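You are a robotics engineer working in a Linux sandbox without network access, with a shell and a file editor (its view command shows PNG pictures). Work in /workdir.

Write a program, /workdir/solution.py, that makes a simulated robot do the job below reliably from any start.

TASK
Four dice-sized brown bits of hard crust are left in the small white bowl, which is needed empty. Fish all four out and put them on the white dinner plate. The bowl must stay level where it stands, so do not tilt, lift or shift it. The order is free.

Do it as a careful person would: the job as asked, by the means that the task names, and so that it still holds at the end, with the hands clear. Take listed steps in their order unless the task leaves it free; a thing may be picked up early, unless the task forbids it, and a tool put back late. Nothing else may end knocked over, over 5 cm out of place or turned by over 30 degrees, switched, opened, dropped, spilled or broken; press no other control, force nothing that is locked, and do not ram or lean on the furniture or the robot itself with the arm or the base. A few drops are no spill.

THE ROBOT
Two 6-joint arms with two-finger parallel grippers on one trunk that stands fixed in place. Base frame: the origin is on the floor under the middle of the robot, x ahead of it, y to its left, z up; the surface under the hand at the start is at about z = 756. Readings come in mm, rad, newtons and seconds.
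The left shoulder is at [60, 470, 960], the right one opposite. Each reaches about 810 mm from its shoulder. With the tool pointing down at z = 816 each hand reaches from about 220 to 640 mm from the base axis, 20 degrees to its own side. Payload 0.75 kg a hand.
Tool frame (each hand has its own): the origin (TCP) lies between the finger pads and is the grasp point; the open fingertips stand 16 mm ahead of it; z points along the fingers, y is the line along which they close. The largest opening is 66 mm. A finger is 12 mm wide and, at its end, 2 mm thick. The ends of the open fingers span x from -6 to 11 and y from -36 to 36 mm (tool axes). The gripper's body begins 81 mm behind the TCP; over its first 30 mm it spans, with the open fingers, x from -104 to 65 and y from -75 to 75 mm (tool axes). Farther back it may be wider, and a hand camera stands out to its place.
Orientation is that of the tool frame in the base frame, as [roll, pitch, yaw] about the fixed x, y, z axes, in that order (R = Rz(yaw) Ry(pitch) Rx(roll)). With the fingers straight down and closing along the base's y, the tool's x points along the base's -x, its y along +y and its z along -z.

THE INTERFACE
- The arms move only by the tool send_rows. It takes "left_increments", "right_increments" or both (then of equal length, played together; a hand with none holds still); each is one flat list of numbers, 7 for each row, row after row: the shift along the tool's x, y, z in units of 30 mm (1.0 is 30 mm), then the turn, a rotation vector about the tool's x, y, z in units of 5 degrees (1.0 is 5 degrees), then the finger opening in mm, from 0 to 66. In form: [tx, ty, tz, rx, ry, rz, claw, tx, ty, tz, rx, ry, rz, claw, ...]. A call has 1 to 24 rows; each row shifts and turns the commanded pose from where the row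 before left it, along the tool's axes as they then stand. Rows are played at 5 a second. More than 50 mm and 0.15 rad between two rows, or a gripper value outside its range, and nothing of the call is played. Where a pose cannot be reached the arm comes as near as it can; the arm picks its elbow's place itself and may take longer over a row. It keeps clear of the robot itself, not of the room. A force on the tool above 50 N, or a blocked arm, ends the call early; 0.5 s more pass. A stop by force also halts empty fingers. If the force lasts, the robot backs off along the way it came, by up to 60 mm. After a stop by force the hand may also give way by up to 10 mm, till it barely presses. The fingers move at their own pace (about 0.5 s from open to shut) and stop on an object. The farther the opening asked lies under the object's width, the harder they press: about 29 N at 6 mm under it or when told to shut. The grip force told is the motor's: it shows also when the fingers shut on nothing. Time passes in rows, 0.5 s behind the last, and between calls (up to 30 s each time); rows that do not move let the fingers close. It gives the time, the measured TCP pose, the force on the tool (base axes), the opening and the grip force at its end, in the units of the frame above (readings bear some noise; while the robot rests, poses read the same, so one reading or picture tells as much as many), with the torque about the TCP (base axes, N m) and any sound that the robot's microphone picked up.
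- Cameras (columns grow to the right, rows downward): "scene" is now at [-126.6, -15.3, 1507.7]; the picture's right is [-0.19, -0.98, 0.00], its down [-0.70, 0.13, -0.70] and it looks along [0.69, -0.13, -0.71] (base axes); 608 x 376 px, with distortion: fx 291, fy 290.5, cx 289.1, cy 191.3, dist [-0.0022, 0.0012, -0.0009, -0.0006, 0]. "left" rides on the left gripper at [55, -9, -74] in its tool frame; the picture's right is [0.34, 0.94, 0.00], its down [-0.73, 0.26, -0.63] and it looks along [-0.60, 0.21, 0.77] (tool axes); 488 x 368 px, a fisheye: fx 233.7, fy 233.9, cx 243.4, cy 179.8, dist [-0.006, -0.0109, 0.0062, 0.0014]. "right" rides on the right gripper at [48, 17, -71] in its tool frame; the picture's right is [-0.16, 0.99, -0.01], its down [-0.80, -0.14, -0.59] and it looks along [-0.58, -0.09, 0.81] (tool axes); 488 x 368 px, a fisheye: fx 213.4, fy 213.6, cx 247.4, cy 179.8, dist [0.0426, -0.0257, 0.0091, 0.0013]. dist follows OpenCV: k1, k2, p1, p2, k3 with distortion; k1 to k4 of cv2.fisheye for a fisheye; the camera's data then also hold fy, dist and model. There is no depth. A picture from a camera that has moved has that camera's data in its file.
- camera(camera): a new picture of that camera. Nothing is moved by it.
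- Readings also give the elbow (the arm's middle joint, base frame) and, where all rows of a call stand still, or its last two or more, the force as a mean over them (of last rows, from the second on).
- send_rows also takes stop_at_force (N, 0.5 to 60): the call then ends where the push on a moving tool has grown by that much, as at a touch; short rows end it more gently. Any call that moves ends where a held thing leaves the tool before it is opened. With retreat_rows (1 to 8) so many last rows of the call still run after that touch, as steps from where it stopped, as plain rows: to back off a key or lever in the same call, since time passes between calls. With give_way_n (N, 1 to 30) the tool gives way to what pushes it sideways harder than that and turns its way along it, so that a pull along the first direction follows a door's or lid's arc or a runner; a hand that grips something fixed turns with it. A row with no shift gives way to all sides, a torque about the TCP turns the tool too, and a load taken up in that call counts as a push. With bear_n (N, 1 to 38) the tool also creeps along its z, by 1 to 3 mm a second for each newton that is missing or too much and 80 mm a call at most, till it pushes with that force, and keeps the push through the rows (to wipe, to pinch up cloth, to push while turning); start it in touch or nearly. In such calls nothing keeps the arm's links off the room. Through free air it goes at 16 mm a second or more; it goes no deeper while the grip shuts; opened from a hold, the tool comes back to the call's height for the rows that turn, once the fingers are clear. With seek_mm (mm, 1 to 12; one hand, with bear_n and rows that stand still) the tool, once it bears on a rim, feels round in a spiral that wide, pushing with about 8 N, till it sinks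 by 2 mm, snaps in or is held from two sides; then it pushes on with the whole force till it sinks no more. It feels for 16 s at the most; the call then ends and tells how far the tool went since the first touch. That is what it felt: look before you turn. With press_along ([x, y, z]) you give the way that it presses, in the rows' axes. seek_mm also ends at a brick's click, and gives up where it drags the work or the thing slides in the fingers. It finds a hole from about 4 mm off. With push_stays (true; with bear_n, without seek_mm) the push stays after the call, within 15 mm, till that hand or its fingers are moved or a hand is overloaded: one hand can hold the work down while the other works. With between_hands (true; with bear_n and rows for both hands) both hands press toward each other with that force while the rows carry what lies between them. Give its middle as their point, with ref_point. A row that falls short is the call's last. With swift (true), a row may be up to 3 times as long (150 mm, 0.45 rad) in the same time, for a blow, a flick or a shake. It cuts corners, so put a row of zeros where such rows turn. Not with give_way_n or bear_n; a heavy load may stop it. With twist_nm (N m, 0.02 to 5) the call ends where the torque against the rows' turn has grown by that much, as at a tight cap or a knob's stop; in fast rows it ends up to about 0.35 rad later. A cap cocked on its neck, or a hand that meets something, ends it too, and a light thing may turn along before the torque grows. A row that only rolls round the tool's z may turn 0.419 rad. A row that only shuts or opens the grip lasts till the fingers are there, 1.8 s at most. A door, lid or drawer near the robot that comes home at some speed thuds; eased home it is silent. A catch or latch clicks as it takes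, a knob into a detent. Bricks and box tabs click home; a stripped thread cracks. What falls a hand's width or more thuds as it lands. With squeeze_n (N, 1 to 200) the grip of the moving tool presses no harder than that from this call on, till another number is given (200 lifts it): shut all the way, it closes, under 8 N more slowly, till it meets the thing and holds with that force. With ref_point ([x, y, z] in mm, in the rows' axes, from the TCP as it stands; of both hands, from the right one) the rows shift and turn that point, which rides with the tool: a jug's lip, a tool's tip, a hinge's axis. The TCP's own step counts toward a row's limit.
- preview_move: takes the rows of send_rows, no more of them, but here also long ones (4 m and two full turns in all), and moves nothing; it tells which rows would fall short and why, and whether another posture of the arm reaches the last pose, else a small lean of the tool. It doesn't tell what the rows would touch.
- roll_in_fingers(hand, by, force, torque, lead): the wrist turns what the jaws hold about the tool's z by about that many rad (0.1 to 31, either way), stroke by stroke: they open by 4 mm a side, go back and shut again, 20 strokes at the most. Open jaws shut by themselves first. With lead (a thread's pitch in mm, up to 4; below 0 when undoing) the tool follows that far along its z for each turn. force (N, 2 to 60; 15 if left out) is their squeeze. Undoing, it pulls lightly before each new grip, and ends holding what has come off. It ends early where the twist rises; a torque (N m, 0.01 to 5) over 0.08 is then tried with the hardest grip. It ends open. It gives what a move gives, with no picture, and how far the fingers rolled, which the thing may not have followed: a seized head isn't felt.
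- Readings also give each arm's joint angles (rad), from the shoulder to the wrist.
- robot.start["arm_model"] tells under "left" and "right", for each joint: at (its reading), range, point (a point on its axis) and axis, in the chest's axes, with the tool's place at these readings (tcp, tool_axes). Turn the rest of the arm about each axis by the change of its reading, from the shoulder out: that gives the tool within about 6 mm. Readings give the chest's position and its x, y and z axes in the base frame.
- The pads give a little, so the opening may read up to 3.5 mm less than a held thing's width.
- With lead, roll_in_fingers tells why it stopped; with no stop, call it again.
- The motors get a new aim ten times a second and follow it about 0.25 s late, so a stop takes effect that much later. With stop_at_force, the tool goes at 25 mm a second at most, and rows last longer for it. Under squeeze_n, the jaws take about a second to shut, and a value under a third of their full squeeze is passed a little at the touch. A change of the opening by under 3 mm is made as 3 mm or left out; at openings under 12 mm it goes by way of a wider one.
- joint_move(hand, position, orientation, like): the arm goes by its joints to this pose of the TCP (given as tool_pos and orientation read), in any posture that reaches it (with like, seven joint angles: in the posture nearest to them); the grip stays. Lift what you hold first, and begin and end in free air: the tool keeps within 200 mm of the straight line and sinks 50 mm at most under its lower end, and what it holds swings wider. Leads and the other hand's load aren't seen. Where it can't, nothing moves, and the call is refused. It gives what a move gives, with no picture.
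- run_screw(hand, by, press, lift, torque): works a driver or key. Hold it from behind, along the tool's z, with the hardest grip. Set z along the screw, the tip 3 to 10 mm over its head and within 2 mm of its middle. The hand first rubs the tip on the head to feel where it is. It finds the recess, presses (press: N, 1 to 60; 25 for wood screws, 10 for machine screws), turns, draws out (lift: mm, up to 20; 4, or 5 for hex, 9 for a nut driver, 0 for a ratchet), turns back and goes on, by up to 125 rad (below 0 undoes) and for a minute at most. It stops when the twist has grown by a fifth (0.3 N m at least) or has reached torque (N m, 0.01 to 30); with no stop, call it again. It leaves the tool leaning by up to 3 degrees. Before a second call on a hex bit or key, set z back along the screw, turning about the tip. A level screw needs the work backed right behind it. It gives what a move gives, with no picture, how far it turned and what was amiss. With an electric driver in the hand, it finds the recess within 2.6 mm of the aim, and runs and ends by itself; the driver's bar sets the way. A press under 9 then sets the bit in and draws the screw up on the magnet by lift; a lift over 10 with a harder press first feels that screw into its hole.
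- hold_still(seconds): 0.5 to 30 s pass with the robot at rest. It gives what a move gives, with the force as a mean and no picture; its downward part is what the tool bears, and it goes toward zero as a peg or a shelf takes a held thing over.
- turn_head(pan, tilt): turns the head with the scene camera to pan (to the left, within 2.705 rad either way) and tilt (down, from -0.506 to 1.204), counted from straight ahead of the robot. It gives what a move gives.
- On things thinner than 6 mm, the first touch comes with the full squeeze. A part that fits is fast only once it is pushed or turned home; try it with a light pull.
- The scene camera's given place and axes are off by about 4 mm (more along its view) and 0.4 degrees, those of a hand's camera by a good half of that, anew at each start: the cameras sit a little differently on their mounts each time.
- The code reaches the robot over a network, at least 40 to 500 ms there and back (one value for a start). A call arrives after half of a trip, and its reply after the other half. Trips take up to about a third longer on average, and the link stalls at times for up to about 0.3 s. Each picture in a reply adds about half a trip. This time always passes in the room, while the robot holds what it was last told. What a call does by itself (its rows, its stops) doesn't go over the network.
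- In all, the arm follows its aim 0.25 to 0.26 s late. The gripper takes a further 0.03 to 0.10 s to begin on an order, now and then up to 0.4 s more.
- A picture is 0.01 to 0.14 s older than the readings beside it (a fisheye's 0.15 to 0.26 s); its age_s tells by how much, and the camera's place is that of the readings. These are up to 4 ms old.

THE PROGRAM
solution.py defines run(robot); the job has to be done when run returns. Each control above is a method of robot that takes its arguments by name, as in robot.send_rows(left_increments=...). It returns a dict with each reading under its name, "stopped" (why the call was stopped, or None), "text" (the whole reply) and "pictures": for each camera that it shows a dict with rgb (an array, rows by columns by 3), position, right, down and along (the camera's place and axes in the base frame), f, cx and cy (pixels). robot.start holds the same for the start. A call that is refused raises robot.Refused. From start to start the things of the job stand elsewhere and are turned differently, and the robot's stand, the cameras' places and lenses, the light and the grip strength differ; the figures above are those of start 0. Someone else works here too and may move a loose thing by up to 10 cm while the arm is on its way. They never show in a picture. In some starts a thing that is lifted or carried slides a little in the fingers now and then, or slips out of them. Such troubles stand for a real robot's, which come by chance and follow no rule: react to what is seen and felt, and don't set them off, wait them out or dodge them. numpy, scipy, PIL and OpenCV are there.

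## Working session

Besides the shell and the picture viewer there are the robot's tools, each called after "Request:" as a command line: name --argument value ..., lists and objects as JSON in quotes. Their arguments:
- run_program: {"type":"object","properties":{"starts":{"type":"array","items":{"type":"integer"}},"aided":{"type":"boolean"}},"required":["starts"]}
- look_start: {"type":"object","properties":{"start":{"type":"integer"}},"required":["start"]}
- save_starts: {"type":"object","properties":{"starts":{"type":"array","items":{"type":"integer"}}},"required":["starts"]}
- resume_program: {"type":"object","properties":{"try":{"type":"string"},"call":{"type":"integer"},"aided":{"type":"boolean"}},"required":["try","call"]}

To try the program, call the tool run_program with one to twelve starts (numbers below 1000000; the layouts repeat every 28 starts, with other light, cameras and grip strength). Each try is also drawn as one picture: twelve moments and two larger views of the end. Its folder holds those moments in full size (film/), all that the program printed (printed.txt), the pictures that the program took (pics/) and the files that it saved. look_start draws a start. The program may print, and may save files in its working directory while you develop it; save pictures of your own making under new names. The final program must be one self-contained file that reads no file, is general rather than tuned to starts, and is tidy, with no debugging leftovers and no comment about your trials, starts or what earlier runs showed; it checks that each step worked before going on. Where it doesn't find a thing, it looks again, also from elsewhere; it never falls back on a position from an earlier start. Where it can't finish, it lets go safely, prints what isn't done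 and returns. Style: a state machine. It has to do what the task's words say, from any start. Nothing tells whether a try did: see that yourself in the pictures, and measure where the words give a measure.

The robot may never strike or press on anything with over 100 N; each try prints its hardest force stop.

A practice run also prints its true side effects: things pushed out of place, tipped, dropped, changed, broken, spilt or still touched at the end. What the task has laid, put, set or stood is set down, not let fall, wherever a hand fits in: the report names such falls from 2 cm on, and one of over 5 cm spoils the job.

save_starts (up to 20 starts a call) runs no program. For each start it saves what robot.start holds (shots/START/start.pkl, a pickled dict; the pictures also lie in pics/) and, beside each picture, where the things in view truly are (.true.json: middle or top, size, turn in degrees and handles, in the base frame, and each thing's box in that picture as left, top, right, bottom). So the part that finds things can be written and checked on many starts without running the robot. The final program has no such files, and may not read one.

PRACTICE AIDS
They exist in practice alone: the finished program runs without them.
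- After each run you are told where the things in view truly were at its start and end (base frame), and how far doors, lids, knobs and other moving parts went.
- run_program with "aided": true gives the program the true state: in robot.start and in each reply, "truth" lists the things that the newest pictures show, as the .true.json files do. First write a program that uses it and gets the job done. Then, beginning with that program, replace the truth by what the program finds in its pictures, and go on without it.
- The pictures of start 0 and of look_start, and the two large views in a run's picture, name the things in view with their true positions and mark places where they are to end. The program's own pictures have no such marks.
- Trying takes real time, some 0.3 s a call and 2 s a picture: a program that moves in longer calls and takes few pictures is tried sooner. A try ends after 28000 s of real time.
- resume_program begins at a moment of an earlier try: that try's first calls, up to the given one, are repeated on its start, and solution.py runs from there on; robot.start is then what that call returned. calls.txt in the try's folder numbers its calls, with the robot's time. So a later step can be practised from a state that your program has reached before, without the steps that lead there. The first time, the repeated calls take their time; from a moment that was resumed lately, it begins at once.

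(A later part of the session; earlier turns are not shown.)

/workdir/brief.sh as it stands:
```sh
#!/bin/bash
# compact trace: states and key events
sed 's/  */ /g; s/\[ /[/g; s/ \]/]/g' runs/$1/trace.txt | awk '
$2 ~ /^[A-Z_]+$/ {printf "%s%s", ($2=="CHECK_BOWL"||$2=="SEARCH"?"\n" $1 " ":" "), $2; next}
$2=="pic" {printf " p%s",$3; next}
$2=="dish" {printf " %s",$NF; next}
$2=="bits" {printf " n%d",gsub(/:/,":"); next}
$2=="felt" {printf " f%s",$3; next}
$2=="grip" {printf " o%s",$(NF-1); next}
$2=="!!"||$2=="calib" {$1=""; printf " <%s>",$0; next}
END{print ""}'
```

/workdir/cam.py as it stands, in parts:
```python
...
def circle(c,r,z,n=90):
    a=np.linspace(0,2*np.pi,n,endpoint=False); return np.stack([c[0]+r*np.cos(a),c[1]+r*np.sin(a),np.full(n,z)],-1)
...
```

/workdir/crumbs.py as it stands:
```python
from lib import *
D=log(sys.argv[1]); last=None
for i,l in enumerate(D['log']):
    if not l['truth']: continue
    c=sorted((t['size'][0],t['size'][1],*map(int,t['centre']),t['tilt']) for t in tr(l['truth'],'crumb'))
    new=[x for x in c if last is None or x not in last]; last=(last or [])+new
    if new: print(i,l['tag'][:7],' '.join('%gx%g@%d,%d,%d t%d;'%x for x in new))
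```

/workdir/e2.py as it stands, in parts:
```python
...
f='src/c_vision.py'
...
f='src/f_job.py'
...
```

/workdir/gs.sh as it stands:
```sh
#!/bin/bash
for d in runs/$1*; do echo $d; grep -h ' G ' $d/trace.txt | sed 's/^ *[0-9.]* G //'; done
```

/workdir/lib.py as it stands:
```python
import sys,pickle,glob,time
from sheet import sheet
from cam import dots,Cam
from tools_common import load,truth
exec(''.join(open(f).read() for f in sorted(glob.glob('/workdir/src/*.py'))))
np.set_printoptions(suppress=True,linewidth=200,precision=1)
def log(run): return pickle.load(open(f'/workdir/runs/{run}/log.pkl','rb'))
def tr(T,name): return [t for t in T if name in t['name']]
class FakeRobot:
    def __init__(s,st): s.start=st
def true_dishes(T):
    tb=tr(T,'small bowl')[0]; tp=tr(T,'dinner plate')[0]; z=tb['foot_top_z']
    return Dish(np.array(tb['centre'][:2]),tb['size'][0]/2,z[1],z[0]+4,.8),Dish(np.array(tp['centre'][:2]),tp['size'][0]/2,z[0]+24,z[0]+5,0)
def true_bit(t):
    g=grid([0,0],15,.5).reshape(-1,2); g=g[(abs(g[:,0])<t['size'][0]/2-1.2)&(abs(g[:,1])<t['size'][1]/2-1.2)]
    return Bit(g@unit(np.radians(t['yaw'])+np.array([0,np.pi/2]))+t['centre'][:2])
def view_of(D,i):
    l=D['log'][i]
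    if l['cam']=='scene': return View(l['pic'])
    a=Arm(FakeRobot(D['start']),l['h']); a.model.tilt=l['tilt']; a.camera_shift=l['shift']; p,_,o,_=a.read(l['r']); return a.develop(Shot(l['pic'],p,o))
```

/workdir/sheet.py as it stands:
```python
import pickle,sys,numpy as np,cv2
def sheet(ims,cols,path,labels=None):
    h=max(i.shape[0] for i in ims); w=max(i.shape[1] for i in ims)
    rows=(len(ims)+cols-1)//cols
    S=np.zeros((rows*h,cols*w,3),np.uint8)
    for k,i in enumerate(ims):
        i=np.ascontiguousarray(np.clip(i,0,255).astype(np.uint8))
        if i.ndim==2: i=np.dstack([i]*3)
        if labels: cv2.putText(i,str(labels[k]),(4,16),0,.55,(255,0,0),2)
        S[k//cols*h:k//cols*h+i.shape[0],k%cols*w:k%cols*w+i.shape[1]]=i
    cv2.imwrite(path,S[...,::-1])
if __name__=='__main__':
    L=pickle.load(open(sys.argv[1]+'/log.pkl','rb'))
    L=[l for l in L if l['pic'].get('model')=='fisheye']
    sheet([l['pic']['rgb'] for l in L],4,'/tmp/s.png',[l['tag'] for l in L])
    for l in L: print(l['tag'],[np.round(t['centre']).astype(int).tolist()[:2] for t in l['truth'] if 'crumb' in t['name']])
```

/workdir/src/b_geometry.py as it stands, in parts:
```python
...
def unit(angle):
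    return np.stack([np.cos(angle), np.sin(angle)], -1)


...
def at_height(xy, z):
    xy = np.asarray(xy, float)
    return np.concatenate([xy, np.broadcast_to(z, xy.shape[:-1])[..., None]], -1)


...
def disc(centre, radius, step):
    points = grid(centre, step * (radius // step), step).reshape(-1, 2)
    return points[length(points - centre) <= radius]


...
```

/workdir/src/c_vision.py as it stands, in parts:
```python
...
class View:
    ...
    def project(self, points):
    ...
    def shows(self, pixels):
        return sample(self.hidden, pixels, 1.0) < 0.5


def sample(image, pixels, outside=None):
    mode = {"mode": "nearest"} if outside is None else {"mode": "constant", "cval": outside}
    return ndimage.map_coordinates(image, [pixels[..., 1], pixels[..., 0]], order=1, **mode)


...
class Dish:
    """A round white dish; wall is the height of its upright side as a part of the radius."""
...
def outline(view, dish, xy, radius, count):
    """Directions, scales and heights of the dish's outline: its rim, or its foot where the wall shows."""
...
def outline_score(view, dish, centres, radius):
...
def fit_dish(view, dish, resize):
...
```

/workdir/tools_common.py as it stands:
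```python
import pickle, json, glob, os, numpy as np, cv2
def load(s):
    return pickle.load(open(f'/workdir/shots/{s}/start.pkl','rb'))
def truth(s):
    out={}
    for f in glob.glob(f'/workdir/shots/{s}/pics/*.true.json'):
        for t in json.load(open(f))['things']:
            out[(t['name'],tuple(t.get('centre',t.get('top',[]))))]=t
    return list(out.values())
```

Request:
run_program --starts '[5,6,7,8,9,11]' --aided true

```text
start 5: the program ran to its end; ended at 356 s after 309 calls; force stops 0; side effects: none; picture: runs/023_start5/film.png
truly, at the start (base frame, mm): crumb of crust middle [358.0, 138.0, 777.0], turned -3.0 degrees; dinner plate middle [560.0, 187.0, 781.0], turned 101.0 degrees; crumb of crust middle [358.0, 189.0, 777.0], turned -95.0 degrees; crumb of crust middle [322.0, 128.0, 777.0], turned 169.0 degrees; crumb of crust middle [315.0, 175.0, 778.0], turned 51.0 degrees; small bowl middle [345.0, 154.0, 799.0], turned 92.0 degrees; badge press lever middle [569.0, -2.0, 886.0], turned to -0.0 degrees (shut 0.0, open 21.0); blank coaster middle [359.0, 298.0, 772.0], turned 52.0 degrees; crumpled paper middle [289.0, 440.0, 792.0], turned 102.0 degrees; nail polish cap middle [539.0, -209.0, 826.0], turned -90.0 degrees; eraser middle [395.0, 391.0, 775.0], turned -80.0 degrees; badge blank middle [557.0, -129.0, 774.0], turned -72.0 degrees; badge press middle [612.0, 0.0, 839.0], turned -87.0 degrees; nail polish bottle middle [539.0, -209.0, 793.0], turned -90.0 degrees; whiteboard eraser middle [410.0, 501.0, 784.0], turned -100.0 degrees; gel polish cap middle [594.0, -218.0, 826.0], turned -90.0 degrees
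truly, at the end (base frame, mm): dinner plate middle [558.0, 190.0, 781.0], turned 100.0 degrees; crumb of crust middle [323.0, 114.0, 777.0], turned 131.0 degrees; crumb of crust middle [577.0, 172.0, 779.0], turned 83.0 degrees; small bowl middle [343.0, 153.0, 799.0], turned 92.0 degrees; blank coaster middle [359.0, 298.0, 772.0], turned 52.0 degrees; badge press lever middle [569.0, -2.0, 886.0], turned to -0.0 degrees (shut 0.0, open 21.0); eraser middle [395.0, 391.0, 775.0], turned -80.0 degrees; crumpled paper middle [289.0, 440.0, 792.0], turned 102.0 degrees; badge press middle [612.0, 0.0, 839.0], turned -87.0 degrees; glue stick cap middle [570.0, 442.0, 846.0], turned -90.0 degrees; nail polish cap middle [539.0, -209.0, 826.0], turned -90.0 degrees; top coat cap middle [564.0, -268.0, 826.0], turned -90.0 degrees; whiteboard eraser middle [410.0, 501.0, 784.0], turned -100.0 degrees; glue stick middle [570.0, 442.0, 807.0], turned -90.0 degrees; gold bangle middle [651.0, 342.0, 774.0], turned -90.0 degrees; nail polish bottle middle [539.0, -209.0, 793.0], turned -90.0 degrees
truly, parts that move: badge press lever turns from 0 (shut) to 21 (open) degrees: -0 at the start, -0 to -0 on the way, -0 at the end; label maker q key slides from 0 (shut) to 2 (open) mm: -0 at the start, -0 to -0 on the way, -0 at the end; desk top drawer slides from 0 (shut) to 447 (open) mm: 0 at the start, 0 to 0 on the way, 0 at the end; heat press start button slides from 0 (shut) to 2 (open) mm: -0 at the start, -0 to -0 on the way, -0 at the end; heat press platen turns from 0 (shut) to 80 (open) degrees: -0 at the start, -0 to -0 on the way, -0 at the end; label maker z key slides from 0 (shut) to 2 (open) mm: -0 at the start, -0 to -0 on the way, -0 at the end; label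 maker x key slides from 0 (shut) to 2 (open) mm: -0 at the start, -0 to -0 on the way, -0 at the end; label maker n key slides from 0 (shut) to 2 (open) mm: -0 at the start, -0 to -0 on the way, -0 at the end
Not done: 3 of the 4 bits were last seen on the plate, 1 in the bowl.
LOCA1 APPR25 GRAS4 SET_3 bowl 2

start 6: the program ran to its end; ended at 222 s after 216 calls; force stops 0; side effects: none; picture: runs/023_start6/film.png
truly, at the start (base frame, mm): crumb of crust middle [433.0, 103.0, 760.0], turned 28.0 degrees; dinner plate middle [610.0, 175.0, 765.0], turned -100.0 degrees; crumb of crust middle [422.0, 133.0, 760.0], turned 108.0 degrees; crumb of crust middle [395.0, 107.0, 760.0], turned 90.0 degrees; crumb of crust middle [390.0, 147.0, 760.0], turned -96.0 degrees; small bowl middle [402.0, 125.0, 782.0], turned 89.0 degrees; blank coaster middle [453.0, 274.0, 755.0], turned 89.0 degrees; crumpled paper middle [354.0, 441.0, 775.0], turned -180.0 degrees; eraser middle [473.0, 425.0, 763.0], turned -22.0 degrees; badge press lever middle [632.0, -7.0, 869.0], turned to -0.0 degrees (shut 0.0, open 21.0); nail polish cap middle [589.0, -199.0, 809.0], turned -91.0 degrees; whiteboard eraser middle [473.0, 513.0, 767.0], turned -101.0 degrees; crumpled paper middle [364.0, 554.0, 775.0], turned 89.0 degrees; badge blank middle [608.0, -130.0, 757.0], turned -72.0 degrees; nail polish bottle middle [589.0, -199.0, 775.0], turned -91.0 degrees; glue stick cap middle [632.0, 450.0, 829.0], turned -91.0 degrees
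truly, at the end (base frame, mm): crumb of crust middle [662.0, 154.0, 762.0], turned 46.0 degrees; dinner plate middle [639.0, 186.0, 765.0], turned -91.0 degrees; crumb of crust middle [667.0, 188.0, 763.0], turned 167.0 degrees; crumb of crust middle [631.0, 198.0, 762.0], turned 141.0 degrees; crumb of crust middle [624.0, 170.0, 762.0], turned -15.0 degrees; small bowl middle [404.0, 123.0, 782.0], turned 89.0 degrees; badge press lever middle [632.0, -7.0, 869.0], turned to -0.0 degrees (shut 0.0, open 21.0); blank coaster middle [453.0, 274.0, 755.0], turned 89.0 degrees; heat press start button middle [777.0, 173.0, 769.0], slid to -0.0 (shut 0.0, open 2.0); badge press middle [675.0, -11.0, 822.0], turned -96.0 degrees; gold bangle middle [711.0, 349.0, 756.0], turned -91.0 degrees; glue stick cap middle [632.0, 450.0, 829.0], turned -91.0 degrees; glue stick middle [632.0, 450.0, 790.0], turned -91.0 degrees; eraser middle [473.0, 425.0, 763.0], turned -22.0 degrees; silver ring middle [802.0, 18.0, 756.0], turned -91.0 degrees; heat press platen middle [882.0, 217.0, 811.0], turned to -0.0 degrees (shut 0.0, open 80.0)
truly, parts that move: badge press lever turns from 0 (shut) to 21 (open) degrees: -0 at the start, -0 to -0 on the way, -0 at the end; label maker z key slides from 0 (shut) to 2 (open) mm: -0 at the start, -0 to -0 on the way, -0 at the end; label maker x key slides from 0 (shut) to 2 (open) mm: -0 at the start, -0 to -0 on the way, -0 at the end; label maker c key slides from 0 (shut) to 2 (open) mm: -0 at the start, -0 to -0 on the way, -0 at the end; desk top drawer slides from 0 (shut) to 447 (open) mm: 0 at the start, 0 to 0 on the way, 0 at the end; heat press platen turns from 0 (shut) to 80 (open) degrees: -0 at the start, -0 to -0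 on the way, -0 at the end; heat press start button slides from 0 (shut) to 2 (open) mm: -0 at the start, -0 to -0 on the way, -0 at the end
SET_DOWN was interrupted: stopped in row 1 (left hand): the held thing left the tool; the commanded pose is now the measured one
LOCA1 APPR4 GRAS4 SET_4 bowl 3

start 7: the program ran to its end; ended at 266 s after 236 calls; force stops 0; side effects: none; picture: runs/023_start7/film.png
truly, at the start (base frame, mm): crumb of crust middle [326.0, 98.0, 765.0], turned 71.0 degrees; dinner plate middle [536.0, 123.0, 770.0], turned 81.0 degrees; crumb of crust middle [324.0, 132.0, 765.0], turned -101.0 degrees; crumb of crust middle [301.0, 99.0, 765.0], turned 76.0 degrees; crumb of crust middle [296.0, 143.0, 765.0], turned 84.0 degrees; small bowl middle [315.0, 115.0, 786.0], turned 88.0 degrees; glue stick cap middle [596.0, 404.0, 834.0], turned -97.0 degrees; eraser middle [377.0, 377.0, 763.0], turned -52.0 degrees; blank coaster middle [431.0, 286.0, 760.0], turned 86.0 degrees; glue stick middle [596.0, 404.0, 795.0], turned -97.0 degrees; whiteboard eraser middle [444.0, 483.0, 772.0], turned -107.0 degrees; crumpled paper middle [323.0, 440.0, 780.0], turned 116.0 degrees; tape roll middle [523.0, 473.0, 765.0], turned -97.0 degrees; crumpled paper middle [339.0, 535.0, 780.0], turned 83.0 degrees; badge press lever middle [558.0, -64.0, 874.0], turned to -0.0 degrees (shut 0.0, open 21.0); gold bangle middle [664.0, 296.0, 761.0], turned -97.0 degrees
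truly, at the end (base frame, mm): crumb of crust middle [538.0, 106.0, 767.0], turned 90.0 degrees; dinner plate middle [535.0, 125.0, 770.0], turned 81.0 degrees; crumb of crust middle [537.0, 144.0, 768.0], turned -54.0 degrees; crumb of crust middle [502.0, 129.0, 768.0], turned 96.0 degrees; crumb of crust middle [561.0, 112.0, 768.0], turned 168.0 degrees; small bowl middle [312.0, 118.0, 786.0], turned 88.0 degrees; badge press lever middle [558.0, -64.0, 874.0], turned to -0.0 degrees (shut 0.0, open 21.0); heat press start button middle [711.0, 114.0, 774.0], slid to -0.0 (shut 0.0, open 2.0); blank coaster middle [431.0, 286.0, 760.0], turned 86.0 degrees; badge press middle [600.0, -69.0, 827.0], turned -97.0 degrees; gold bangle middle [664.0, 296.0, 761.0], turned -97.0 degrees; glue stick cap middle [596.0, 404.0, 834.0], turned -97.0 degrees; glue stick middle [596.0, 404.0, 795.0], turned -97.0 degrees; heat press platen middle [820.0, 146.0, 816.0], turned to -0.0 degrees (shut 0.0, open 80.0); top coat cap middle [503.0, -299.0, 814.0], turned -97.0 degrees; nail polish cap middle [485.0, -237.0, 814.0], turned -97.0 degrees
truly, parts that move: badge press lever turns from 0 (shut) to 21 (open) degrees: -0 at the start, -0 to -0 on the way, -0 at the end; label maker c key slides from 0 (shut) to 2 (open) mm: -0 at the start, -0 to -0 on the way, -0 at the end; label maker n key slides from 0 (shut) to 2 (open) mm: -0 at the start, -0 to -0 on the way, -0 at the end; label maker m key slides from 0 (shut) to 2 (open) mm: -0 at the start, -0 to -0 on the way, -0 at the end; desk top drawer slides from 0 (shut) to 447 (open) mm: 0 at the start, 0 to 0 on the way, 0 at the end; heat press start button slides from 0 (shut) to 2 (open) mm: -0 at the start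, -0 to -0 on the way, -0 at the end; heat press platen turns from 0 (shut) to 80 (open) degrees: -0 at the start, -0 to -0 on the way, -0 at the end; label maker v key slides from 0 (shut) to 2 (open) mm: -0 at the start, -0 to -0 on the way, -0 at the end
SET_DOWN was interrupted: stopped in row 3 (left hand): the held thing left the tool; the commanded pose is now the measured one
LOCA1 APPR4 GRAS4 SET_4 bowl 4

start 8: the program ran to its end; ended at 421 s after 371 calls; force stops 0; side effects: none; picture: runs/023_start8/film.png
truly, at the start (base frame, mm): crumb of crust middle [473.0, 100.0, 776.0], turned 91.0 degrees; dinner plate middle [670.0, 146.0, 780.0], turned 15.0 degrees; crumb of crust middle [477.0, 141.0, 776.0], turned 147.0 degrees; crumb of crust middle [445.0, 109.0, 776.0], turned -98.0 degrees; crumb of crust middle [429.0, 150.0, 776.0], turned -144.0 degrees; small bowl middle [454.0, 127.0, 797.0], turned 83.0 degrees; blank coaster middle [478.0, 318.0, 771.0], turned 98.0 degrees; crumpled paper middle [463.0, 464.0, 790.0], turned 117.0 degrees; badge press lever middle [657.0, -44.0, 885.0], turned to -0.0 degrees (shut 0.0, open 21.0); eraser middle [549.0, 379.0, 773.0], turned -66.0 degrees; nail polish cap middle [600.0, -222.0, 824.0], turned -97.0 degrees; badge blank middle [584.0, -151.0, 772.0], turned -53.0 degrees; crumpled paper middle [454.0, 550.0, 790.0], turned 83.0 degrees; nail polish bottle middle [600.0, -222.0, 791.0], turned -97.0 degrees; whiteboard eraser middle [558.0, 497.0, 783.0], turned -107.0 degrees; top coat cap middle [617.0, -285.0, 825.0], turned -97.0 degrees
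truly, at the end (base frame, mm): crumb of crust middle [643.0, 127.0, 778.0], turned 109.0 degrees; dinner plate middle [659.0, 147.0, 780.0], turned 14.0 degrees; crumb of crust middle [678.0, 170.0, 778.0], turned -174.0 degrees; crumb of crust middle [637.0, 160.0, 778.0], turned -91.0 degrees; crumb of crust middle [678.0, 127.0, 778.0], turned -128.0 degrees; small bowl middle [454.0, 108.0, 797.0], turned 88.0 degrees; badge press lever middle [657.0, -44.0, 885.0], turned to -0.0 degrees (shut 0.0, open 21.0); blank coaster middle [478.0, 318.0, 771.0], turned 98.0 degrees; heat press start button middle [826.0, 129.0, 785.0], slid to -0.0 (shut 0.0, open 2.0); badge press middle [699.0, -41.0, 838.0], turned -86.0 degrees; eraser middle [549.0, 379.0, 773.0], turned -66.0 degrees; gold bangle middle [778.0, 310.0, 772.0], turned -97.0 degrees; glue stick cap middle [710.0, 419.0, 844.0], turned -97.0 degrees; glue stick middle [710.0, 419.0, 805.0], turned -97.0 degrees; heat press platen middle [935.0, 161.0, 827.0], turned to -0.0 degrees (shut 0.0, open 80.0); silver ring middle [834.0, -28.0, 772.0], turned -97.0 degrees
truly, parts that move: badge press lever turns from 0 (shut) to 21 (open) degrees: -0 at the start, -0 to -0 on the way, -0 at the end; label maker delete button slides from 0 (shut) to 2 (open) mm: -0 at the start, -0 to -0 on the way, -0 at the end; desk top drawer slides from 0 (shut) to 447 (open) mm: 0 at the start, 0 to 0 on the way, 0 at the end; heat press start button slides from 0 (shut) to 2 (open) mm: -0 at the start, -0 to -0 on the way, -0 at the end; heat press platen turns from 0 (shut) to 80 (open) degrees: -0 at the start, -0 to -0 on the way, -0 at the end
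LIFT was interrupted: stopped in row 5 (left hand): the held thing left the tool; the commanded pose is now the measured one
LIFT was interrupted: stopped in row 1 (left hand): the held thing left the tool; the commanded pose is now the measured one
LOCA1 APPR9 GRAS8 SET_4 bowl 19

start 9: the program ran to its end; ended at 381 s after 307 calls; force stops 0; side effects: none; picture: runs/023_start9/film.png
truly, at the start (base frame, mm): dinner plate middle [482.0, 957.0, 771.0], turned 143.0 degrees; crumb of crust middle [396.0, 767.0, 767.0], turned 138.0 degrees; crumb of crust middle [383.0, 737.0, 767.0], turned 96.0 degrees; small bowl middle [411.0, 738.0, 788.0], turned 154.0 degrees
truly, at the end (base frame, mm): crumb of crust middle [471.0, 978.0, 770.0], turned -12.0 degrees; dinner plate middle [477.0, 953.0, 771.0], turned 143.0 degrees; crumb of crust middle [431.0, 789.0, 767.0], turned 146.0 degrees; crumb of crust middle [453.0, 948.0, 770.0], turned -60.0 degrees; crumb of crust middle [484.0, 945.0, 770.0], turned -67.0 degrees; small bowl middle [417.0, 743.0, 788.0], turned 153.0 degrees; badge press lever middle [648.0, 860.0, 877.0], turned to -0.0 degrees (shut 0.0, open 21.0); blank coaster middle [303.0, 965.0, 763.0], turned 96.0 degrees; badge press middle [666.0, 899.0, 830.0], turned -26.0 degrees; eraser middle [179.0, 934.0, 765.0], turned 30.0 degrees; badge blank middle [723.0, 727.0, 764.0], turned -59.0 degrees; nail polish cap middle [730.0, 657.0, 816.0], turned -92.0 degrees; badge blank middle [742.0, 808.0, 764.0], turned -56.0 degrees; nail polish bottle middle [730.0, 657.0, 783.0], turned -92.0 degrees; gel polish cap middle [797.0, 734.0, 816.0], turned -40.0 degrees; badge blank middle [780.0, 853.0, 764.0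], turned -65.0 degrees
truly, parts that move: badge press lever turns from 0 (shut) to 21 (open) degrees: -0 at the start, -0 to -0 on the way, -0 at the end; desk top drawer slides from 0 (shut) to 447 (open) mm: 28.4 at the start, 28.4 to 28.4 on the way, 28.4 at the end; heat press platen turns from 0 (shut) to 80 (open) degrees: -0 at the start, -0 to -0 on the way, -0 at the end; heat press start button slides from 0 (shut) to 2 (open) mm: -0 at the start, -0 to -0 on the way, -0 at the end
Not done: 3 of the 4 bits were last seen on the plate, 1 in the bowl.
LOCA1 APPR24 GRAS4 SET_3 bowl 8

start 11: the program ran to its end; ended at 403 s after 279 calls; force stops 0; side effects: none; picture: runs/023_start11/film.png
truly, at the start (base frame, mm): crumb of crust middle [380.0, 94.0, 765.0], turned 158.0 degrees; dinner plate middle [614.0, 166.0, 770.0], turned -73.0 degrees; crumb of crust middle [402.0, 125.0, 765.0], turned -113.0 degrees; crumb of crust middle [352.0, 82.0, 765.0], turned 118.0 degrees; crumb of crust middle [352.0, 147.0, 765.0], turned 97.0 degrees; small bowl middle [372.0, 114.0, 786.0], turned 90.0 degrees; badge press lever middle [608.0, -38.0, 874.0], turned to -0.0 degrees (shut 0.0, open 21.0); badge blank middle [533.0, -124.0, 762.0], turned -46.0 degrees; nail polish cap middle [555.0, -218.0, 814.0], turned -90.0 degrees; nail polish bottle middle [555.0, -218.0, 780.0], turned -90.0 degrees; eraser middle [393.0, 385.0, 763.0], turned -50.0 degrees; blank coaster middle [468.0, 312.0, 760.0], turned 62.0 degrees; gel polish cap middle [609.0, -228.0, 814.0], turned -90.0 degrees; badge press middle [651.0, -38.0, 827.0], turned -90.0 degrees; badge blank middle [632.0, -138.0, 762.0], turned -106.0 degrees; crumpled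 paper middle [320.0, 443.0, 780.0], turned 123.0 degrees
truly, at the end (base frame, mm): crumb of crust middle [609.0, 146.0, 767.0], turned 173.0 degrees; dinner plate middle [604.0, 164.0, 770.0], turned -72.0 degrees; crumb of crust middle [581.0, 165.0, 767.0], turned -106.0 degrees; crumb of crust middle [633.0, 162.0, 767.0], turned 104.0 degrees; crumb of crust middle [612.0, 185.0, 767.0], turned 129.0 degrees; small bowl middle [378.0, 114.0, 786.0], turned 89.0 degrees; badge press lever middle [608.0, -38.0, 874.0], turned to -0.0 degrees (shut 0.0, open 21.0); heat press start button middle [741.0, 156.0, 774.0], slid to -0.0 (shut 0.0, open 2.0); blank coaster middle [468.0, 312.0, 760.0], turned 62.0 degrees; gold bangle middle [674.0, 331.0, 761.0], turned -90.0 degrees; glue stick cap middle [594.0, 432.0, 834.0], turned -90.0 degrees; badge press middle [651.0, -38.0, 827.0], turned -90.0 degrees; glue stick middle [594.0, 432.0, 795.0], turned -90.0 degrees; heat press platen middle [846.0, 200.0, 816.0], turned to -0.0 degrees (shut 0.0, open 80.0); heat press middle [844.0, 200.0, 787.0], turned -90.0 degrees; eraser middle [393.0, 385.0, 763.0], turned -50.0 degrees
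truly, parts that move: badge press lever turns from 0 (shut) to 21 (open) degrees: -0 at the start, -0 to -0 on the way, -0 at the end; label maker q key slides from 0 (shut) to 2 (open) mm: -0 at the start, -0 to -0 on the way, -0 at the end; desk top drawer slides from 0 (shut) to 447 (open) mm: 34.5 at the start, 34.5 to 34.5 on the way, 34.5 at the end; heat press start button slides from 0 (shut) to 2 (open) mm: -0 at the start, -0 to -0 on the way, -0 at the end; heat press platen turns from 0 (shut) to 80 (open) degrees: -0 at the start, -0 to -0 on the way, -0 at the end; label maker z key slides from 0 (shut) to 2 (open) mm: -0 at the start, -0 to -0 on the way, -0 at the end
LOCA1 APPR5 GRAS5 SET_4 bowl 6
```

```bash
cd /workdir; ./gs.sh 023; grep -h 'plan' runs/023_start5/trace.txt | tail -6 | sed 's/  */ /g'; grep -h 'plan' runs/023_start9/trace.txt | tail -6 | sed 's/  */ /g'
```

```text
runs/023_start11
33s l-9,3 w10/23 R5 c17x11 a-21 f+3 e2,-0 ^+1.0 >+1.3 o12.9 v-3.4 >-1.3 o4.4 =4.4 FAIL B0
75s l20,-3 w13/26 R4 c20x12 a-20 f-3 e-1,1(3) ^+2.0(1) >+2.5 o13.3(1) v+2.4 >-2.5 o11.5 g4(1) ^+1.1 o11.5 g3 =11.5 ok B4
169s l26,3 w14/27 R7 c18x12 a11 f-3 e-1,-0 ^+1.9 >+1.4 o15.9 v-0.1(1) >-0.0 o10.0 g6 t23 ^+3.9 o9.2 g3 =9.2 ok B1
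248s l-11,0 w12/25 R5 c17x11 a-34 f-4 e1,-0(1) ^+2.8(1) >+3.4 o12.9 v+1.7 >-0.9 o9.6 g4(1) ^+2.7 o9.2 g4 =9.2 ok B0
330s l26,-6 w18/28 R5 c21x12 a-45 f-4 e0,1 ^+1.5(1) >+2.3 o18.9 v-0.3 >-0.3 o16.3 g4(1) ^+3.1 o9.6 g11(1) =9.6 ok B1
runs/023_start5
26s l-14,0 w10/23 R9 c17x11 a-14 f-1 e-0,0(1) ^+1.4(1) >+2.1 o13.0 v+0.0 >-0.1 o10.4 g3 ^+3.4 o10.4 g3(1) =10.4 ok B3
87s l17,-3 w12/25 R5 c21x12 a-3 f-5 e-0,0(2) ^+1.6(1) >+1.3 o12.5 v+0.3(1) >-0.1 o10.7 g13(1) ^+4.2 o10.4 g13 =10.4 ok B4
147s l20,0 w19/29 R3 c18x12 a-83 f+6 e0,-1(1) ^+1.6 >+2.0 o20.0 v-0.3 >-0.2 o16.1 g5(1) ^+2.6 o16.1 g5(1) =16.1 ok B2
235s l23,0 w25/35 R4 c24x13 a70 f+10 e-0,-1(1) ^+1.6 >+2.7 o25.5 v+1.1 >-0.1 o23.9 g5 t3(1) ^+3.2 o3.1 g0 =3.1 FAIL B0
runs/023_start6
25s l-6,0 w10/23 R6 c21x11 a-11 f+6 e2,-1 ^+0.8 >+0.0 o12.7 v-0.3 >+0.0 o10.3 g4 ^+5.3 o10.3 g4 =10.3 ok B0
71s l11,3 w12/25 R6 c19x13 a-1 f+3 e-0,-2 ^+1.7 >+1.6 o12.5 v-0.2 >+0.2 o11.1 g6 ^+2.8 o8.3 g16 =8.3 ok B0
125s l3,-3 w12/22 R6 c19x12 a-6 f+2 e-0,-0 ^+0.9(1) >+0.5 o13.4 v-0.2 >-0.3 o9.8 g12(1) ^+3.8 o9.8 g12 =9.8 ok B1
183s l26,-3 w13/26 R4 c18x12 a-41 f+4 e-0,-1 ^+0.9(1) >+0.4 o13.7 v+0.2 >-0.2 o9.6 g12(1) ^+4.3 o9.6 g11 =9.6 ok B1
runs/023_start7
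28s l3,0 w12/25 R6 c19x12 a-13 f-2 e-1,1(1) ^+1.3 >+1.2 o12.5 v-0.2(1) >-0.1 o10.3 g5(1) ^+2.7 o10.3 g6 =10.3 ok B1
95s l11,0 w12/25 R6 c23x12 a-4 f-2 e-0,-0(1) ^+2.4(2) >+2.3 o13.1 v+0.1 >-0.1 o10.9 g5(1) ^+3.8 o11.0 g5(1) =10.9 ok B3
150s l6,6 w10/20 R5 c17x11 a-13 f+3 e1,1 ^+0.9 >+1.3 o12.6 v-3.0(1) >-0.1 o8.8 g12(1) ^+4.8 o8.5 g11(1) =8.5 ok B2
203s l23,3 w14/24 R6 c18x12 a15 f-2 e-1,-0 ^+1.4(1) >+1.8 o15.6 v-0.1(1) >+0.1 o10.4 g2(1) ^+5.7 o8.4 g11 =8.3 ok B1
runs/023_start8
25s l-9,0 w13/26 R6 c24x13 a-3 f+2 e-1,-0 ^+0.9(1) >+0.0 o13.8(1) v-0.3(1) >+0.1 o11.7 g4(1) ^+3.6 o11.7 g3(1) =11.4 ok B3
84s l23,3 w11/21 R7 c18x12 a4 f+0 e-0,0(1) ^+1.9 >+0.9 o12.2 v-0.4 >+0.0 o9.9 g5(1) ^+2.9 o9.9 g6(1) =9.9 ok B2
170s l20,3 w17/27 R4 c20x12 a26 f+2 e-1,0(1) ^+2.9 >+0.1 o17.9(1) v-0.7 >-0.4 o9.6 g24(2) ^+2.5 o9.9 g6(1) =9.9 ok B4
224s l14,0 w19/32 R4 c19x13 a-78 f+2 e-0,-0(1) ^+2.5 >+3.7 o20.0 v-0.0 >-0.0 o17.7 g3(1) ^+2.7 o17.2 g4(1) =5.2 FAIL B1
262s l-3,-11 w13/23 R4 c19x13 a2 f+1 e-0,-1(1) ^+1.7 >+1.3 o13.3 v-1.2 >-0.0 o11.4 g5 ^+4.8 o4.9 g0 =4.9 FAIL B1
301s l11,0 w18/31 R5 c19x13 a90 f+1 e1,-0(3) ^+1.5(1) >+2.7 o18.7 v+0.1(1) >+0.2 o17.7 g4 ^+4.7 o17.9 g0 =17.9 FAIL B5
336s l3,9 w12/22 R5 c19x13 a5 f+1 e1,0(1) ^+1.0(1) >+1.5 o13.0(1) v+0.2 >+0.0 o9.9 g6(1) =4.4(9) FAIL B9
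367s l14,-3 w18/28 R5 c19x13 a90 f+0 e-1,-0(1) ^+0.9 >+1.2 o19.0 v+0.2 >+0.0 o17.2 g4 ^+4.1 o17.2 g4 =17.2 ok B1
runs/023_start9
27s l14,-3 w11/24 R5 c21x12 a-12 f-1 e-0,1 ^+2.3 >+2.4 o12.3 v-0.4 >-0.1 o10.2 g5(1) ^+3.4 o10.2 g4 =10.2 ok B1
97s l-14,9 w10/17 R3 c18x11 a-22 f+2 e0,-1(2) ^+1.0(1) >+0.1 o12.8(1) v-0.4 >+0.0 o9.6 g6(1) ^+3.5 o9.4 g6 =9.4 ok B4
158s l3,11 w11/21 R5 c18x12 a-3 f+2 e0,-0(1) ^+0.8 >+2.1 o12.3 v-0.5 >-0.5 o7.7 g17(1) ^+2.3 o7.7 g18 =7.7 ok B1
226s l23,0 w20/30 R3 c21x13 a-73 f+4 e-0,2 ^+1.7 >+0.5 o21.0 v-0.2(1) >+1.5 o4.2 g1 t20(4) =4.2 FAIL B5
 320.5 plan [325.9 114.4] [324.9 111.3 781.2] h60 l[25.8 2.9] o31 a70 room 4.3 head 86 $20.2
 327.5 plan [326.1 114.1] [324.9 111.1 781.2] h60 l[25.8 2.9] o31 a69 room 4.2 head 86 $20.5
 334.4 plan [325.7 114.3] [324.5 111.4 781.2] h60 l[25.8 2.9] o31 a69 room 4.3 head 86 $20.2
 341.3 plan [326. 114.1] [324.8 111.2 781.2] h60 l[25.8 2.9] o31 a68 room 4.3 head 86 $20.3
 348.3 plan [325.9 114.3] [324.7 111.4 781.2] h60 l[25.8 2.9] o31 a69 room 4.3 head 86 $20.3
 355.4 plan [325.7 114.3] [324.5 111.4 781.3] h60 l[25.8 2.9] o31 a71 room 4.1 head 86 $20.4
 367.5 plan [434.7 789.1] [435.6 791.8 767.3] h-109 l[22.9 -2.9] o26 a69 room 1.6 head 84 $21.9
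 371.6 plan [437.1 785.5] None
 371.6 plan [437.1 785.5] None
 374.5 plan [435. 789.1] [435.8 791.8 767.3] h-109 l[22.9 -2.9] o26 a68 room 1.5 head 84 $22.3
 378.5 plan [435.8 786.9] None
 378.5 plan [435.8 786.9] None
```

```bash
cd /workdir && ./brief.sh 023_start5 | cut -c1-260 | head -8; ./brief.sh 023_start6 | cut -c1-420; python - <<'E'
from lib import *
for r in ['023_start6','023_start8','023_start11']:
    D=log(r); last=None; o=[]
    for i,l in enumerate(D['log']):
        p=tr(l['truth'] or [],'dinner plate')
        if p and p[0]['centre']!=last: last=p[0]['centre']; o.append(f"{i}{l['tag'][:7]} {last[0]:.0f},{last[1]:.0f}")
    print(r,'; '.join(o))
E
cat show.py showbits.py seg.sh segs.sh
```

```text
 LOCATE p0 q0.90 q1.00 SURVEY p1 o0.0 p2 p3 q1.00 o65.8 p4 p5 q1.00 q0.70 q1.00 q0.79 q1.00 q0.81 q1.00 q0.81 < calib True [-0.9 -9.4] [0.8 2.5 0.2] [346. 161.3] R 69.2 rim 829.0 floor 778.0>
15.1 CHECK_BOWL p6 q1.00 n4 APPROACH p7 q0.88 n4 ALIGN o22.9 p8 n4 DESCEND f-0.9 n4 o13.0 GRASP o10.4 LIFT G CARRY p9 q0.96 SET_DOWN p10 f1.2 o17.2 CHECK_PLATE p11 q1.00 n1
73.5 CHECK_BOWL p12 q1.00 n3 APPROACH p13 q0.99 n2 ALIGN o24.2 p14 n1 DESCEND f-5.1 n1 o12.5 GRASP o10.7 LIFT G CARRY p15 q0.97 SET_DOWN p16 f3.5 o18.5 CHECK_PLATE p17 q1.00 n2
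135.0 CHECK_BOWL p18 q1.00 n2 APPROACH p19 q1.00 n2 ALIGN o29.1 p20 n1 DESCEND f6.5 n1 o20.0 GRASP o16.1 LIFT G CARRY p21 q1.00 SET_DOWN p22 f0.4 o23.9 CHECK_PLATE p23 q1.00 n3
190.7 CHECK_BOWL p24 q1.00 n1 APPROACH p25 q0.82 n2 APPROACH p26 None
200.3 CHECK_BOWL p27 q1.00 n1 APPROACH p28 q0.72 n2 APPROACH p29 None
208.9 CHECK_BOWL p30 q1.00 n1 APPROACH p31 q0.71 n2 APPROACH p32 None
217.4 CHECK_BOWL p33 q1.00 n1 APPROACH p34 None
 LOCATE p0 q0.99 q1.00 SURVEY p1 o0.0 p2 p3 q1.00 o65.8 p4 p5 q1.00 q1.00 q1.00 q1.00 q1.00 q1.00 q1.00 q1.00 < calib True [2.5 2.6] [-0.8 0.2 -0.6] [402.8 116.8] R 71.4 rim 801.8 floor 749.0>
15.3 CHECK_BOWL p6 q1.00 n4 APPROACH p7 q0.93 n4 ALIGN o22.8 p8 n4 DESCEND f6.1 n4 o12.7 GRASP o10.3 LIFT G CARRY p9 q1.00 SET_DOWN p10 f3.9 o18.2 CHECK_PLATE p11 q1.00 n1
60.9 CHECK_BOWL p12 q1.00 n3 APPROACH p13 q1.00 n3 ALIGN o24.4 p14 n1 DESCEND f2.6 n1 o12.5 GRASP o11.1 LIFT G CARRY p15 q1.00 SET_DOWN p16 f6.7 o16.0 CHECK_PLATE p17 q1.00 n2
114.4 CHECK_BOWL p18 q1.00 n2 APPROACH p19 q0.96 n2 ALIGN o22.4 p20 n1 DESCEND f2.3 n1 o13.4 GRASP o9.8 LIFT G CARRY p21 q1.00 SET_DOWN p22 f4.3 o17.6 CHECK_PLATE p23 q1.00 n3
166.5 CHECK_BOWL p24 q1.00 n1 APPROACH p25 q1.00 n1 ALIGN o25.7 p26 n1 DESCEND f4.1 n1 o13.7 GRASP o9.6 LIFT G CARRY p27 q1.00 SET_DOWN p28 < !! stopped in row 1 (left hand): the held thing left the tool; the commanded pose is now the measured one {}> RECOVER o16.9
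216.7 CHECK_BOWL p29 q0.98 n0 CHECK_PLATE p30 q1.00 n4 WITHDRAW
023_start6 0LOCATE 610,175; 11CHECK_P 607,172; 17CHECK_P 608,172; 23CHECK_P 608,175; 29CHECK_B 639,186
023_start8 0LOCATE 670,146; 11CHECK_P 668,146; 17CHECK_P 664,145; 26CHECK_P 660,150; 44CHECK_P 659,147
023_start11 0LOCATE 614,166; 14CHECK_P 610,167; 20CHECK_P 606,170; 26CHECK_P 608,167; 32CHECK_P 604,164
from lib import *
D=log(sys.argv[1]); L=D['log']; I=[int(a) for a in sys.argv[2:]]
sheet([L[i]['pic']['rgb'] for i in I],min(len(I),3) if len(I)!=4 else 4,'/tmp/s.png',[f'{i} {L[i]["tag"]}' for i in I])
for i in I:
    if L[i]['truth']: print(i,[(np.int32(t['centre']).tolist(),t['yaw'],t['tilt']) for t in tr(L[i]['truth'],'crumb')+tr(L[i]['truth'],'small bowl')])
from lib import *
# top-down rectified views round the bowl with found outlines
D=log(sys.argv[1]); ims=[]
for i in map(int,sys.argv[2:]):
    l=D['log'][i]; v=view_of(D,i); b=Dish(**l['bowl'])
    if l['tag']!='ALIGN':
        f=find_dish(v,b,disc(b.xy,130,6.),.13); b.xy=f.xy if f else b.xy
    s=0.3; xy=grid(b.xy,57,s); px=np.float32(v.project(at_height(xy,b.floor+4)))
    im=cv2.remap(np.uint8(l['pic']['rgb']),px[...,0],px[...,1],cv2.INTER_CUBIC)
    for bit in bits_in(v,b,b.floor):
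        cv2.polylines(im,[cv2.convexHull(np.int32((bit.points-xy[0,0])/s))],1,(0,0,255),1)
    ims.append(im[::-1].copy())
sheet(ims,min(len(ims),4),'/tmp/s.png',[f"{i} {D['log'][int(i)]['tag']}" for i in sys.argv[2:]])
#!/bin/bash
awk -v a=$2 -v b=$3 '$1>=a && $1<=b' runs/$1/trace.txt | sed 's/  */ /g; s/\[ /[/g; s/ \]/]/g' | cut -c1-170
#!/bin/bash
./seg.sh $1 $2 $3 | sed 's/\.0,/,/g; s/\.0\]/]/g; s/, /,/g; s/creep_down/cd/; s/lift_off/lo/; s/(\[[^]]*\],/(/' | grep -v ' bits\| pic\| G ' | cut -c1-125
```

```bash
cd /workdir && python show.py 023_start5 3 5 24 25 26 34; t=$(grep 'pic 28' runs/023_start6/trace.txt | awk '{print $1}'); ./segs.sh 023_start6 $t 217
```

```text
3 [([358, 138, 777], -3.0, 0), ([358, 189, 777], -95.0, 0), ([322, 128, 777], 169.0, 0), ([315, 175, 778], 51.0, 0), ([345, 154, 799], 92.0, 0)]
5 [([358, 138, 777], -3.0, 0), ([358, 189, 777], -95.0, 0), ([322, 128, 777], 169.0, 0), ([315, 175, 778], 51.0, 0), ([345, 154, 799], 92.0, 0)]
24 [([534, 191, 779], 18.0, 0), ([565, 213, 779], -76.0, 0), ([320, 127, 777], 169.0, 0), ([577, 172, 779], 83.0, 0), ([343, 153, 799], 92.0, 0)]
25 [([534, 191, 779], 18.0, 0), ([565, 213, 779], -76.0, 0), ([320, 127, 777], 169.0, 0), ([577, 172, 779], 83.0, 0), ([343, 153, 799], 92.0, 0)]
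26 [([534, 191, 779], 18.0, 0), ([565, 213, 779], -76.0, 0), ([320, 127, 777], 169.0, 0), ([577, 172, 779], 83.0, 0), ([343, 153, 799], 92.0, 0)]
34 [([534, 191, 779], 18.0, 0), ([565, 213, 779], -76.0, 0), ([320, 127, 777], 169.0, 0), ([577, 172, 779], 83.0, 0), ([343, 153, 799], 92.0, 0)]
 209.8 move [622.1 140.6 784.6] h-164 l[11.7 -12.] err [1.5 0.6 1.4] F [30.2,-17.9,-6.2] o 9.6
 211.1 move [622.1 140.6 768.6] h-164 l[11.7 -12.] err [-0.4 -0.2 -1.5] F [1.5,-0.3,3.7] o 9.5
 211.8 cd [621.5 139.9 765.4] [-24.5,16.2,3.3] (38,19,18) [[404,123]] o 9.5 11.5
 212.7 cd [622.1 139.6 764.9] [-18.6,11.8,5.8] (38,18,18) [[404,123]] o 9.5 11.1
 214.0 !! stopped in row 1 (left hand): the held thing left the tool; the commanded pose is now the measured one {}
 214.0 RECOVER
 214.9 grip [620.7 139. 763.6] [-19,10.9,0.7] (-15,1,19) [[404,123]] o 16.9 0.1
 216.7 move [620.7 139. 823.8] h-164 l[11.4 -11.6] err [-0.5 -1.5 7.9] F [-0.1,-0.8,-8] o 16.9
 216.7 CHECK_BOWL
```

View /tmp/s.png

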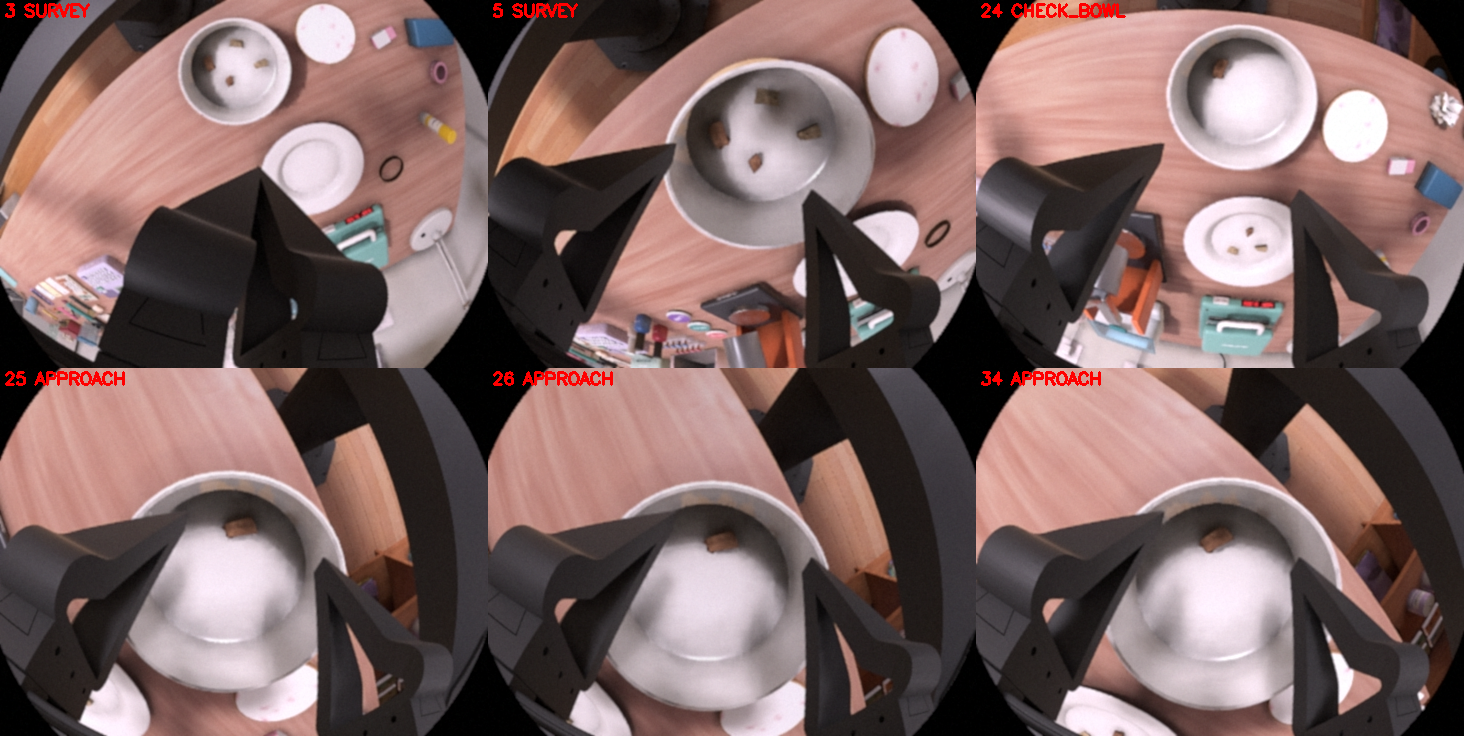

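```bash
cd /workdir && python crumbs.py 023_start6 | tail -5; python - <<'E'
from lib import *
import os
np.set_printoptions(precision=2)
# colour of rim ring vs table ring, in the first CHECK_BOWL picture
for r in sorted(os.listdir('runs')):
    if r[:3] not in('023','020','016') and r!='008_start0': continue
    try: D=log(r); i=next(i for i,l in enumerate(D['log']) if l['tag']=='CHECK_BOWL'); v=view_of(D,i)
    except Exception as e: continue
    b=Dish(**D['log'][i+1]['bowl']); out=unit(np.linspace(0,6.28,90))
    def ring(d):
        p=v.project(at_height(b.xy+out*(b.radius+d),b.rim)); return np.array([sample(v.colour[...,c],p) for c in range(3)]).T[v.shows(p)]
    i_,o=ring(-8),ring(8)
    s=''
    for w in ([-.5,-.5,1],[-1,0,1],[-1,.4,.6]):
        a,c=i_@w,o@w; s+='  d%.2f sd%.3f,%.3f'%(np.median(a)-np.median(c),a.std(),1.48*np.median(abs(c-np.median(c))))
    print(r.ljust(12),s)
E
cat t_scene.py
```

```text
22 SET_DOW 19x12@645,172,782 t20;
23 CHECK_P 19x12@645,175,763 t0; 19x13@602,160,762 t1;
27 CARRY 18x12@632,152,785 t19;
28 SET_DOW 18x12@623,149,785 t20;
29 CHECK_B 18x12@662,154,762 t0; 19x12@667,188,763 t0; 19x13@624,170,762 t1; 21x11@631,198,762 t0;
008_start0     d0.32 sd0.035,0.067  d0.45 sd0.043,0.106  d0.37 sd0.032,0.090
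016_start1     d0.30 sd0.036,0.061  d0.39 sd0.049,0.092  d0.31 sd0.040,0.074
016_start10    d0.43 sd0.053,0.117  d0.51 sd0.067,0.151  d0.37 sd0.052,0.111
016_start3     d0.47 sd0.070,0.060  d0.54 sd0.088,0.070  d0.39 sd0.068,0.049
020_start10    d0.43 sd0.052,0.141  d0.52 sd0.066,0.178  d0.38 sd0.051,0.134
020_start3     d0.47 sd0.049,0.066  d0.55 sd0.063,0.077  d0.39 sd0.048,0.052
020_start4     d0.31 sd0.049,0.072  d0.40 sd0.056,0.128  d0.31 sd0.039,0.125
023_start11    d0.49 sd0.050,0.149  d0.52 sd0.058,0.166  d0.35 sd0.041,0.110
023_start5     d0.19 sd0.035,0.042  d0.30 sd0.043,0.075  d0.27 sd0.033,0.070
023_start6     d0.34 sd0.035,0.058  d0.43 sd0.045,0.082  d0.33 sd0.036,0.059
023_start7     d0.25 sd0.041,0.061  d0.30 sd0.056,0.078  d0.22 sd0.045,0.061
023_start8     d0.25 sd0.040,0.060  d0.33 sd0.051,0.075  d0.27 sd0.039,0.059
023_start9     d0.61 sd0.064,0.098  d0.70 sd0.081,0.113  d0.50 sd0.063,0.079
from lib import *
for s in range(int(sys.argv[1]),int(sys.argv[2])):
    st=load(s); T=truth(s); j=Job(FakeRobot(st)); t0=time.time(); ok=j.sight_dishes(j.scenes[0])
    print(s,ok,[ok and round(length(d.xy-t['centre'][:2])) for d,n in((j.bowl,'small bowl'),(j.plate,'dinner plate')) for t in tr(T,n)],'%.1fs'%(time.time()-t0),end=' | ')
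```

```bash
cd /workdir && cat > t_rim.py <<'E'
from lib import *
D=log(sys.argv[1]); ims=[]; lab=[]
for w in ([-.5,-.5,1],[-1,0.2,.8]):
  for i in map(int,sys.argv[2:]):
    l=D['log'][i]; v=view_of(D,i); b=Dish(**D['log'][max(i,6)]['bowl']); v.pale=v.colour@np.float32(w)
    if i<6: b=Dish(**l['bowl'])
    c=disc(b.xy,130,6.); sc=outline_score(v,b,c,b.radius); f=fit_dish(v,replace(b,xy=c[sc.argmax()]),True)
    im=np.uint8(np.clip((v.pale+.5)*400,0,255))[...,None].repeat(3,2).copy()
    out,s,z=outline(v,f,f.xy,f.radius,60)
    for p in v.project(at_height(f.xy+out*(f.radius*s)[:,None],z)): cv2.circle(im,tuple(np.int32(p)),1,(255,0,0),-1)
    ims.append(im); lab.append(f'{i} s{sc.max():.2f} R{f.radius:.1f} q{f.quality:.2f}')
sheet(ims,len(ims)//2,'/tmp/s.png',lab)
E
python t_rim.py 023_start5 5 25 34
```

```text
(no output)
```

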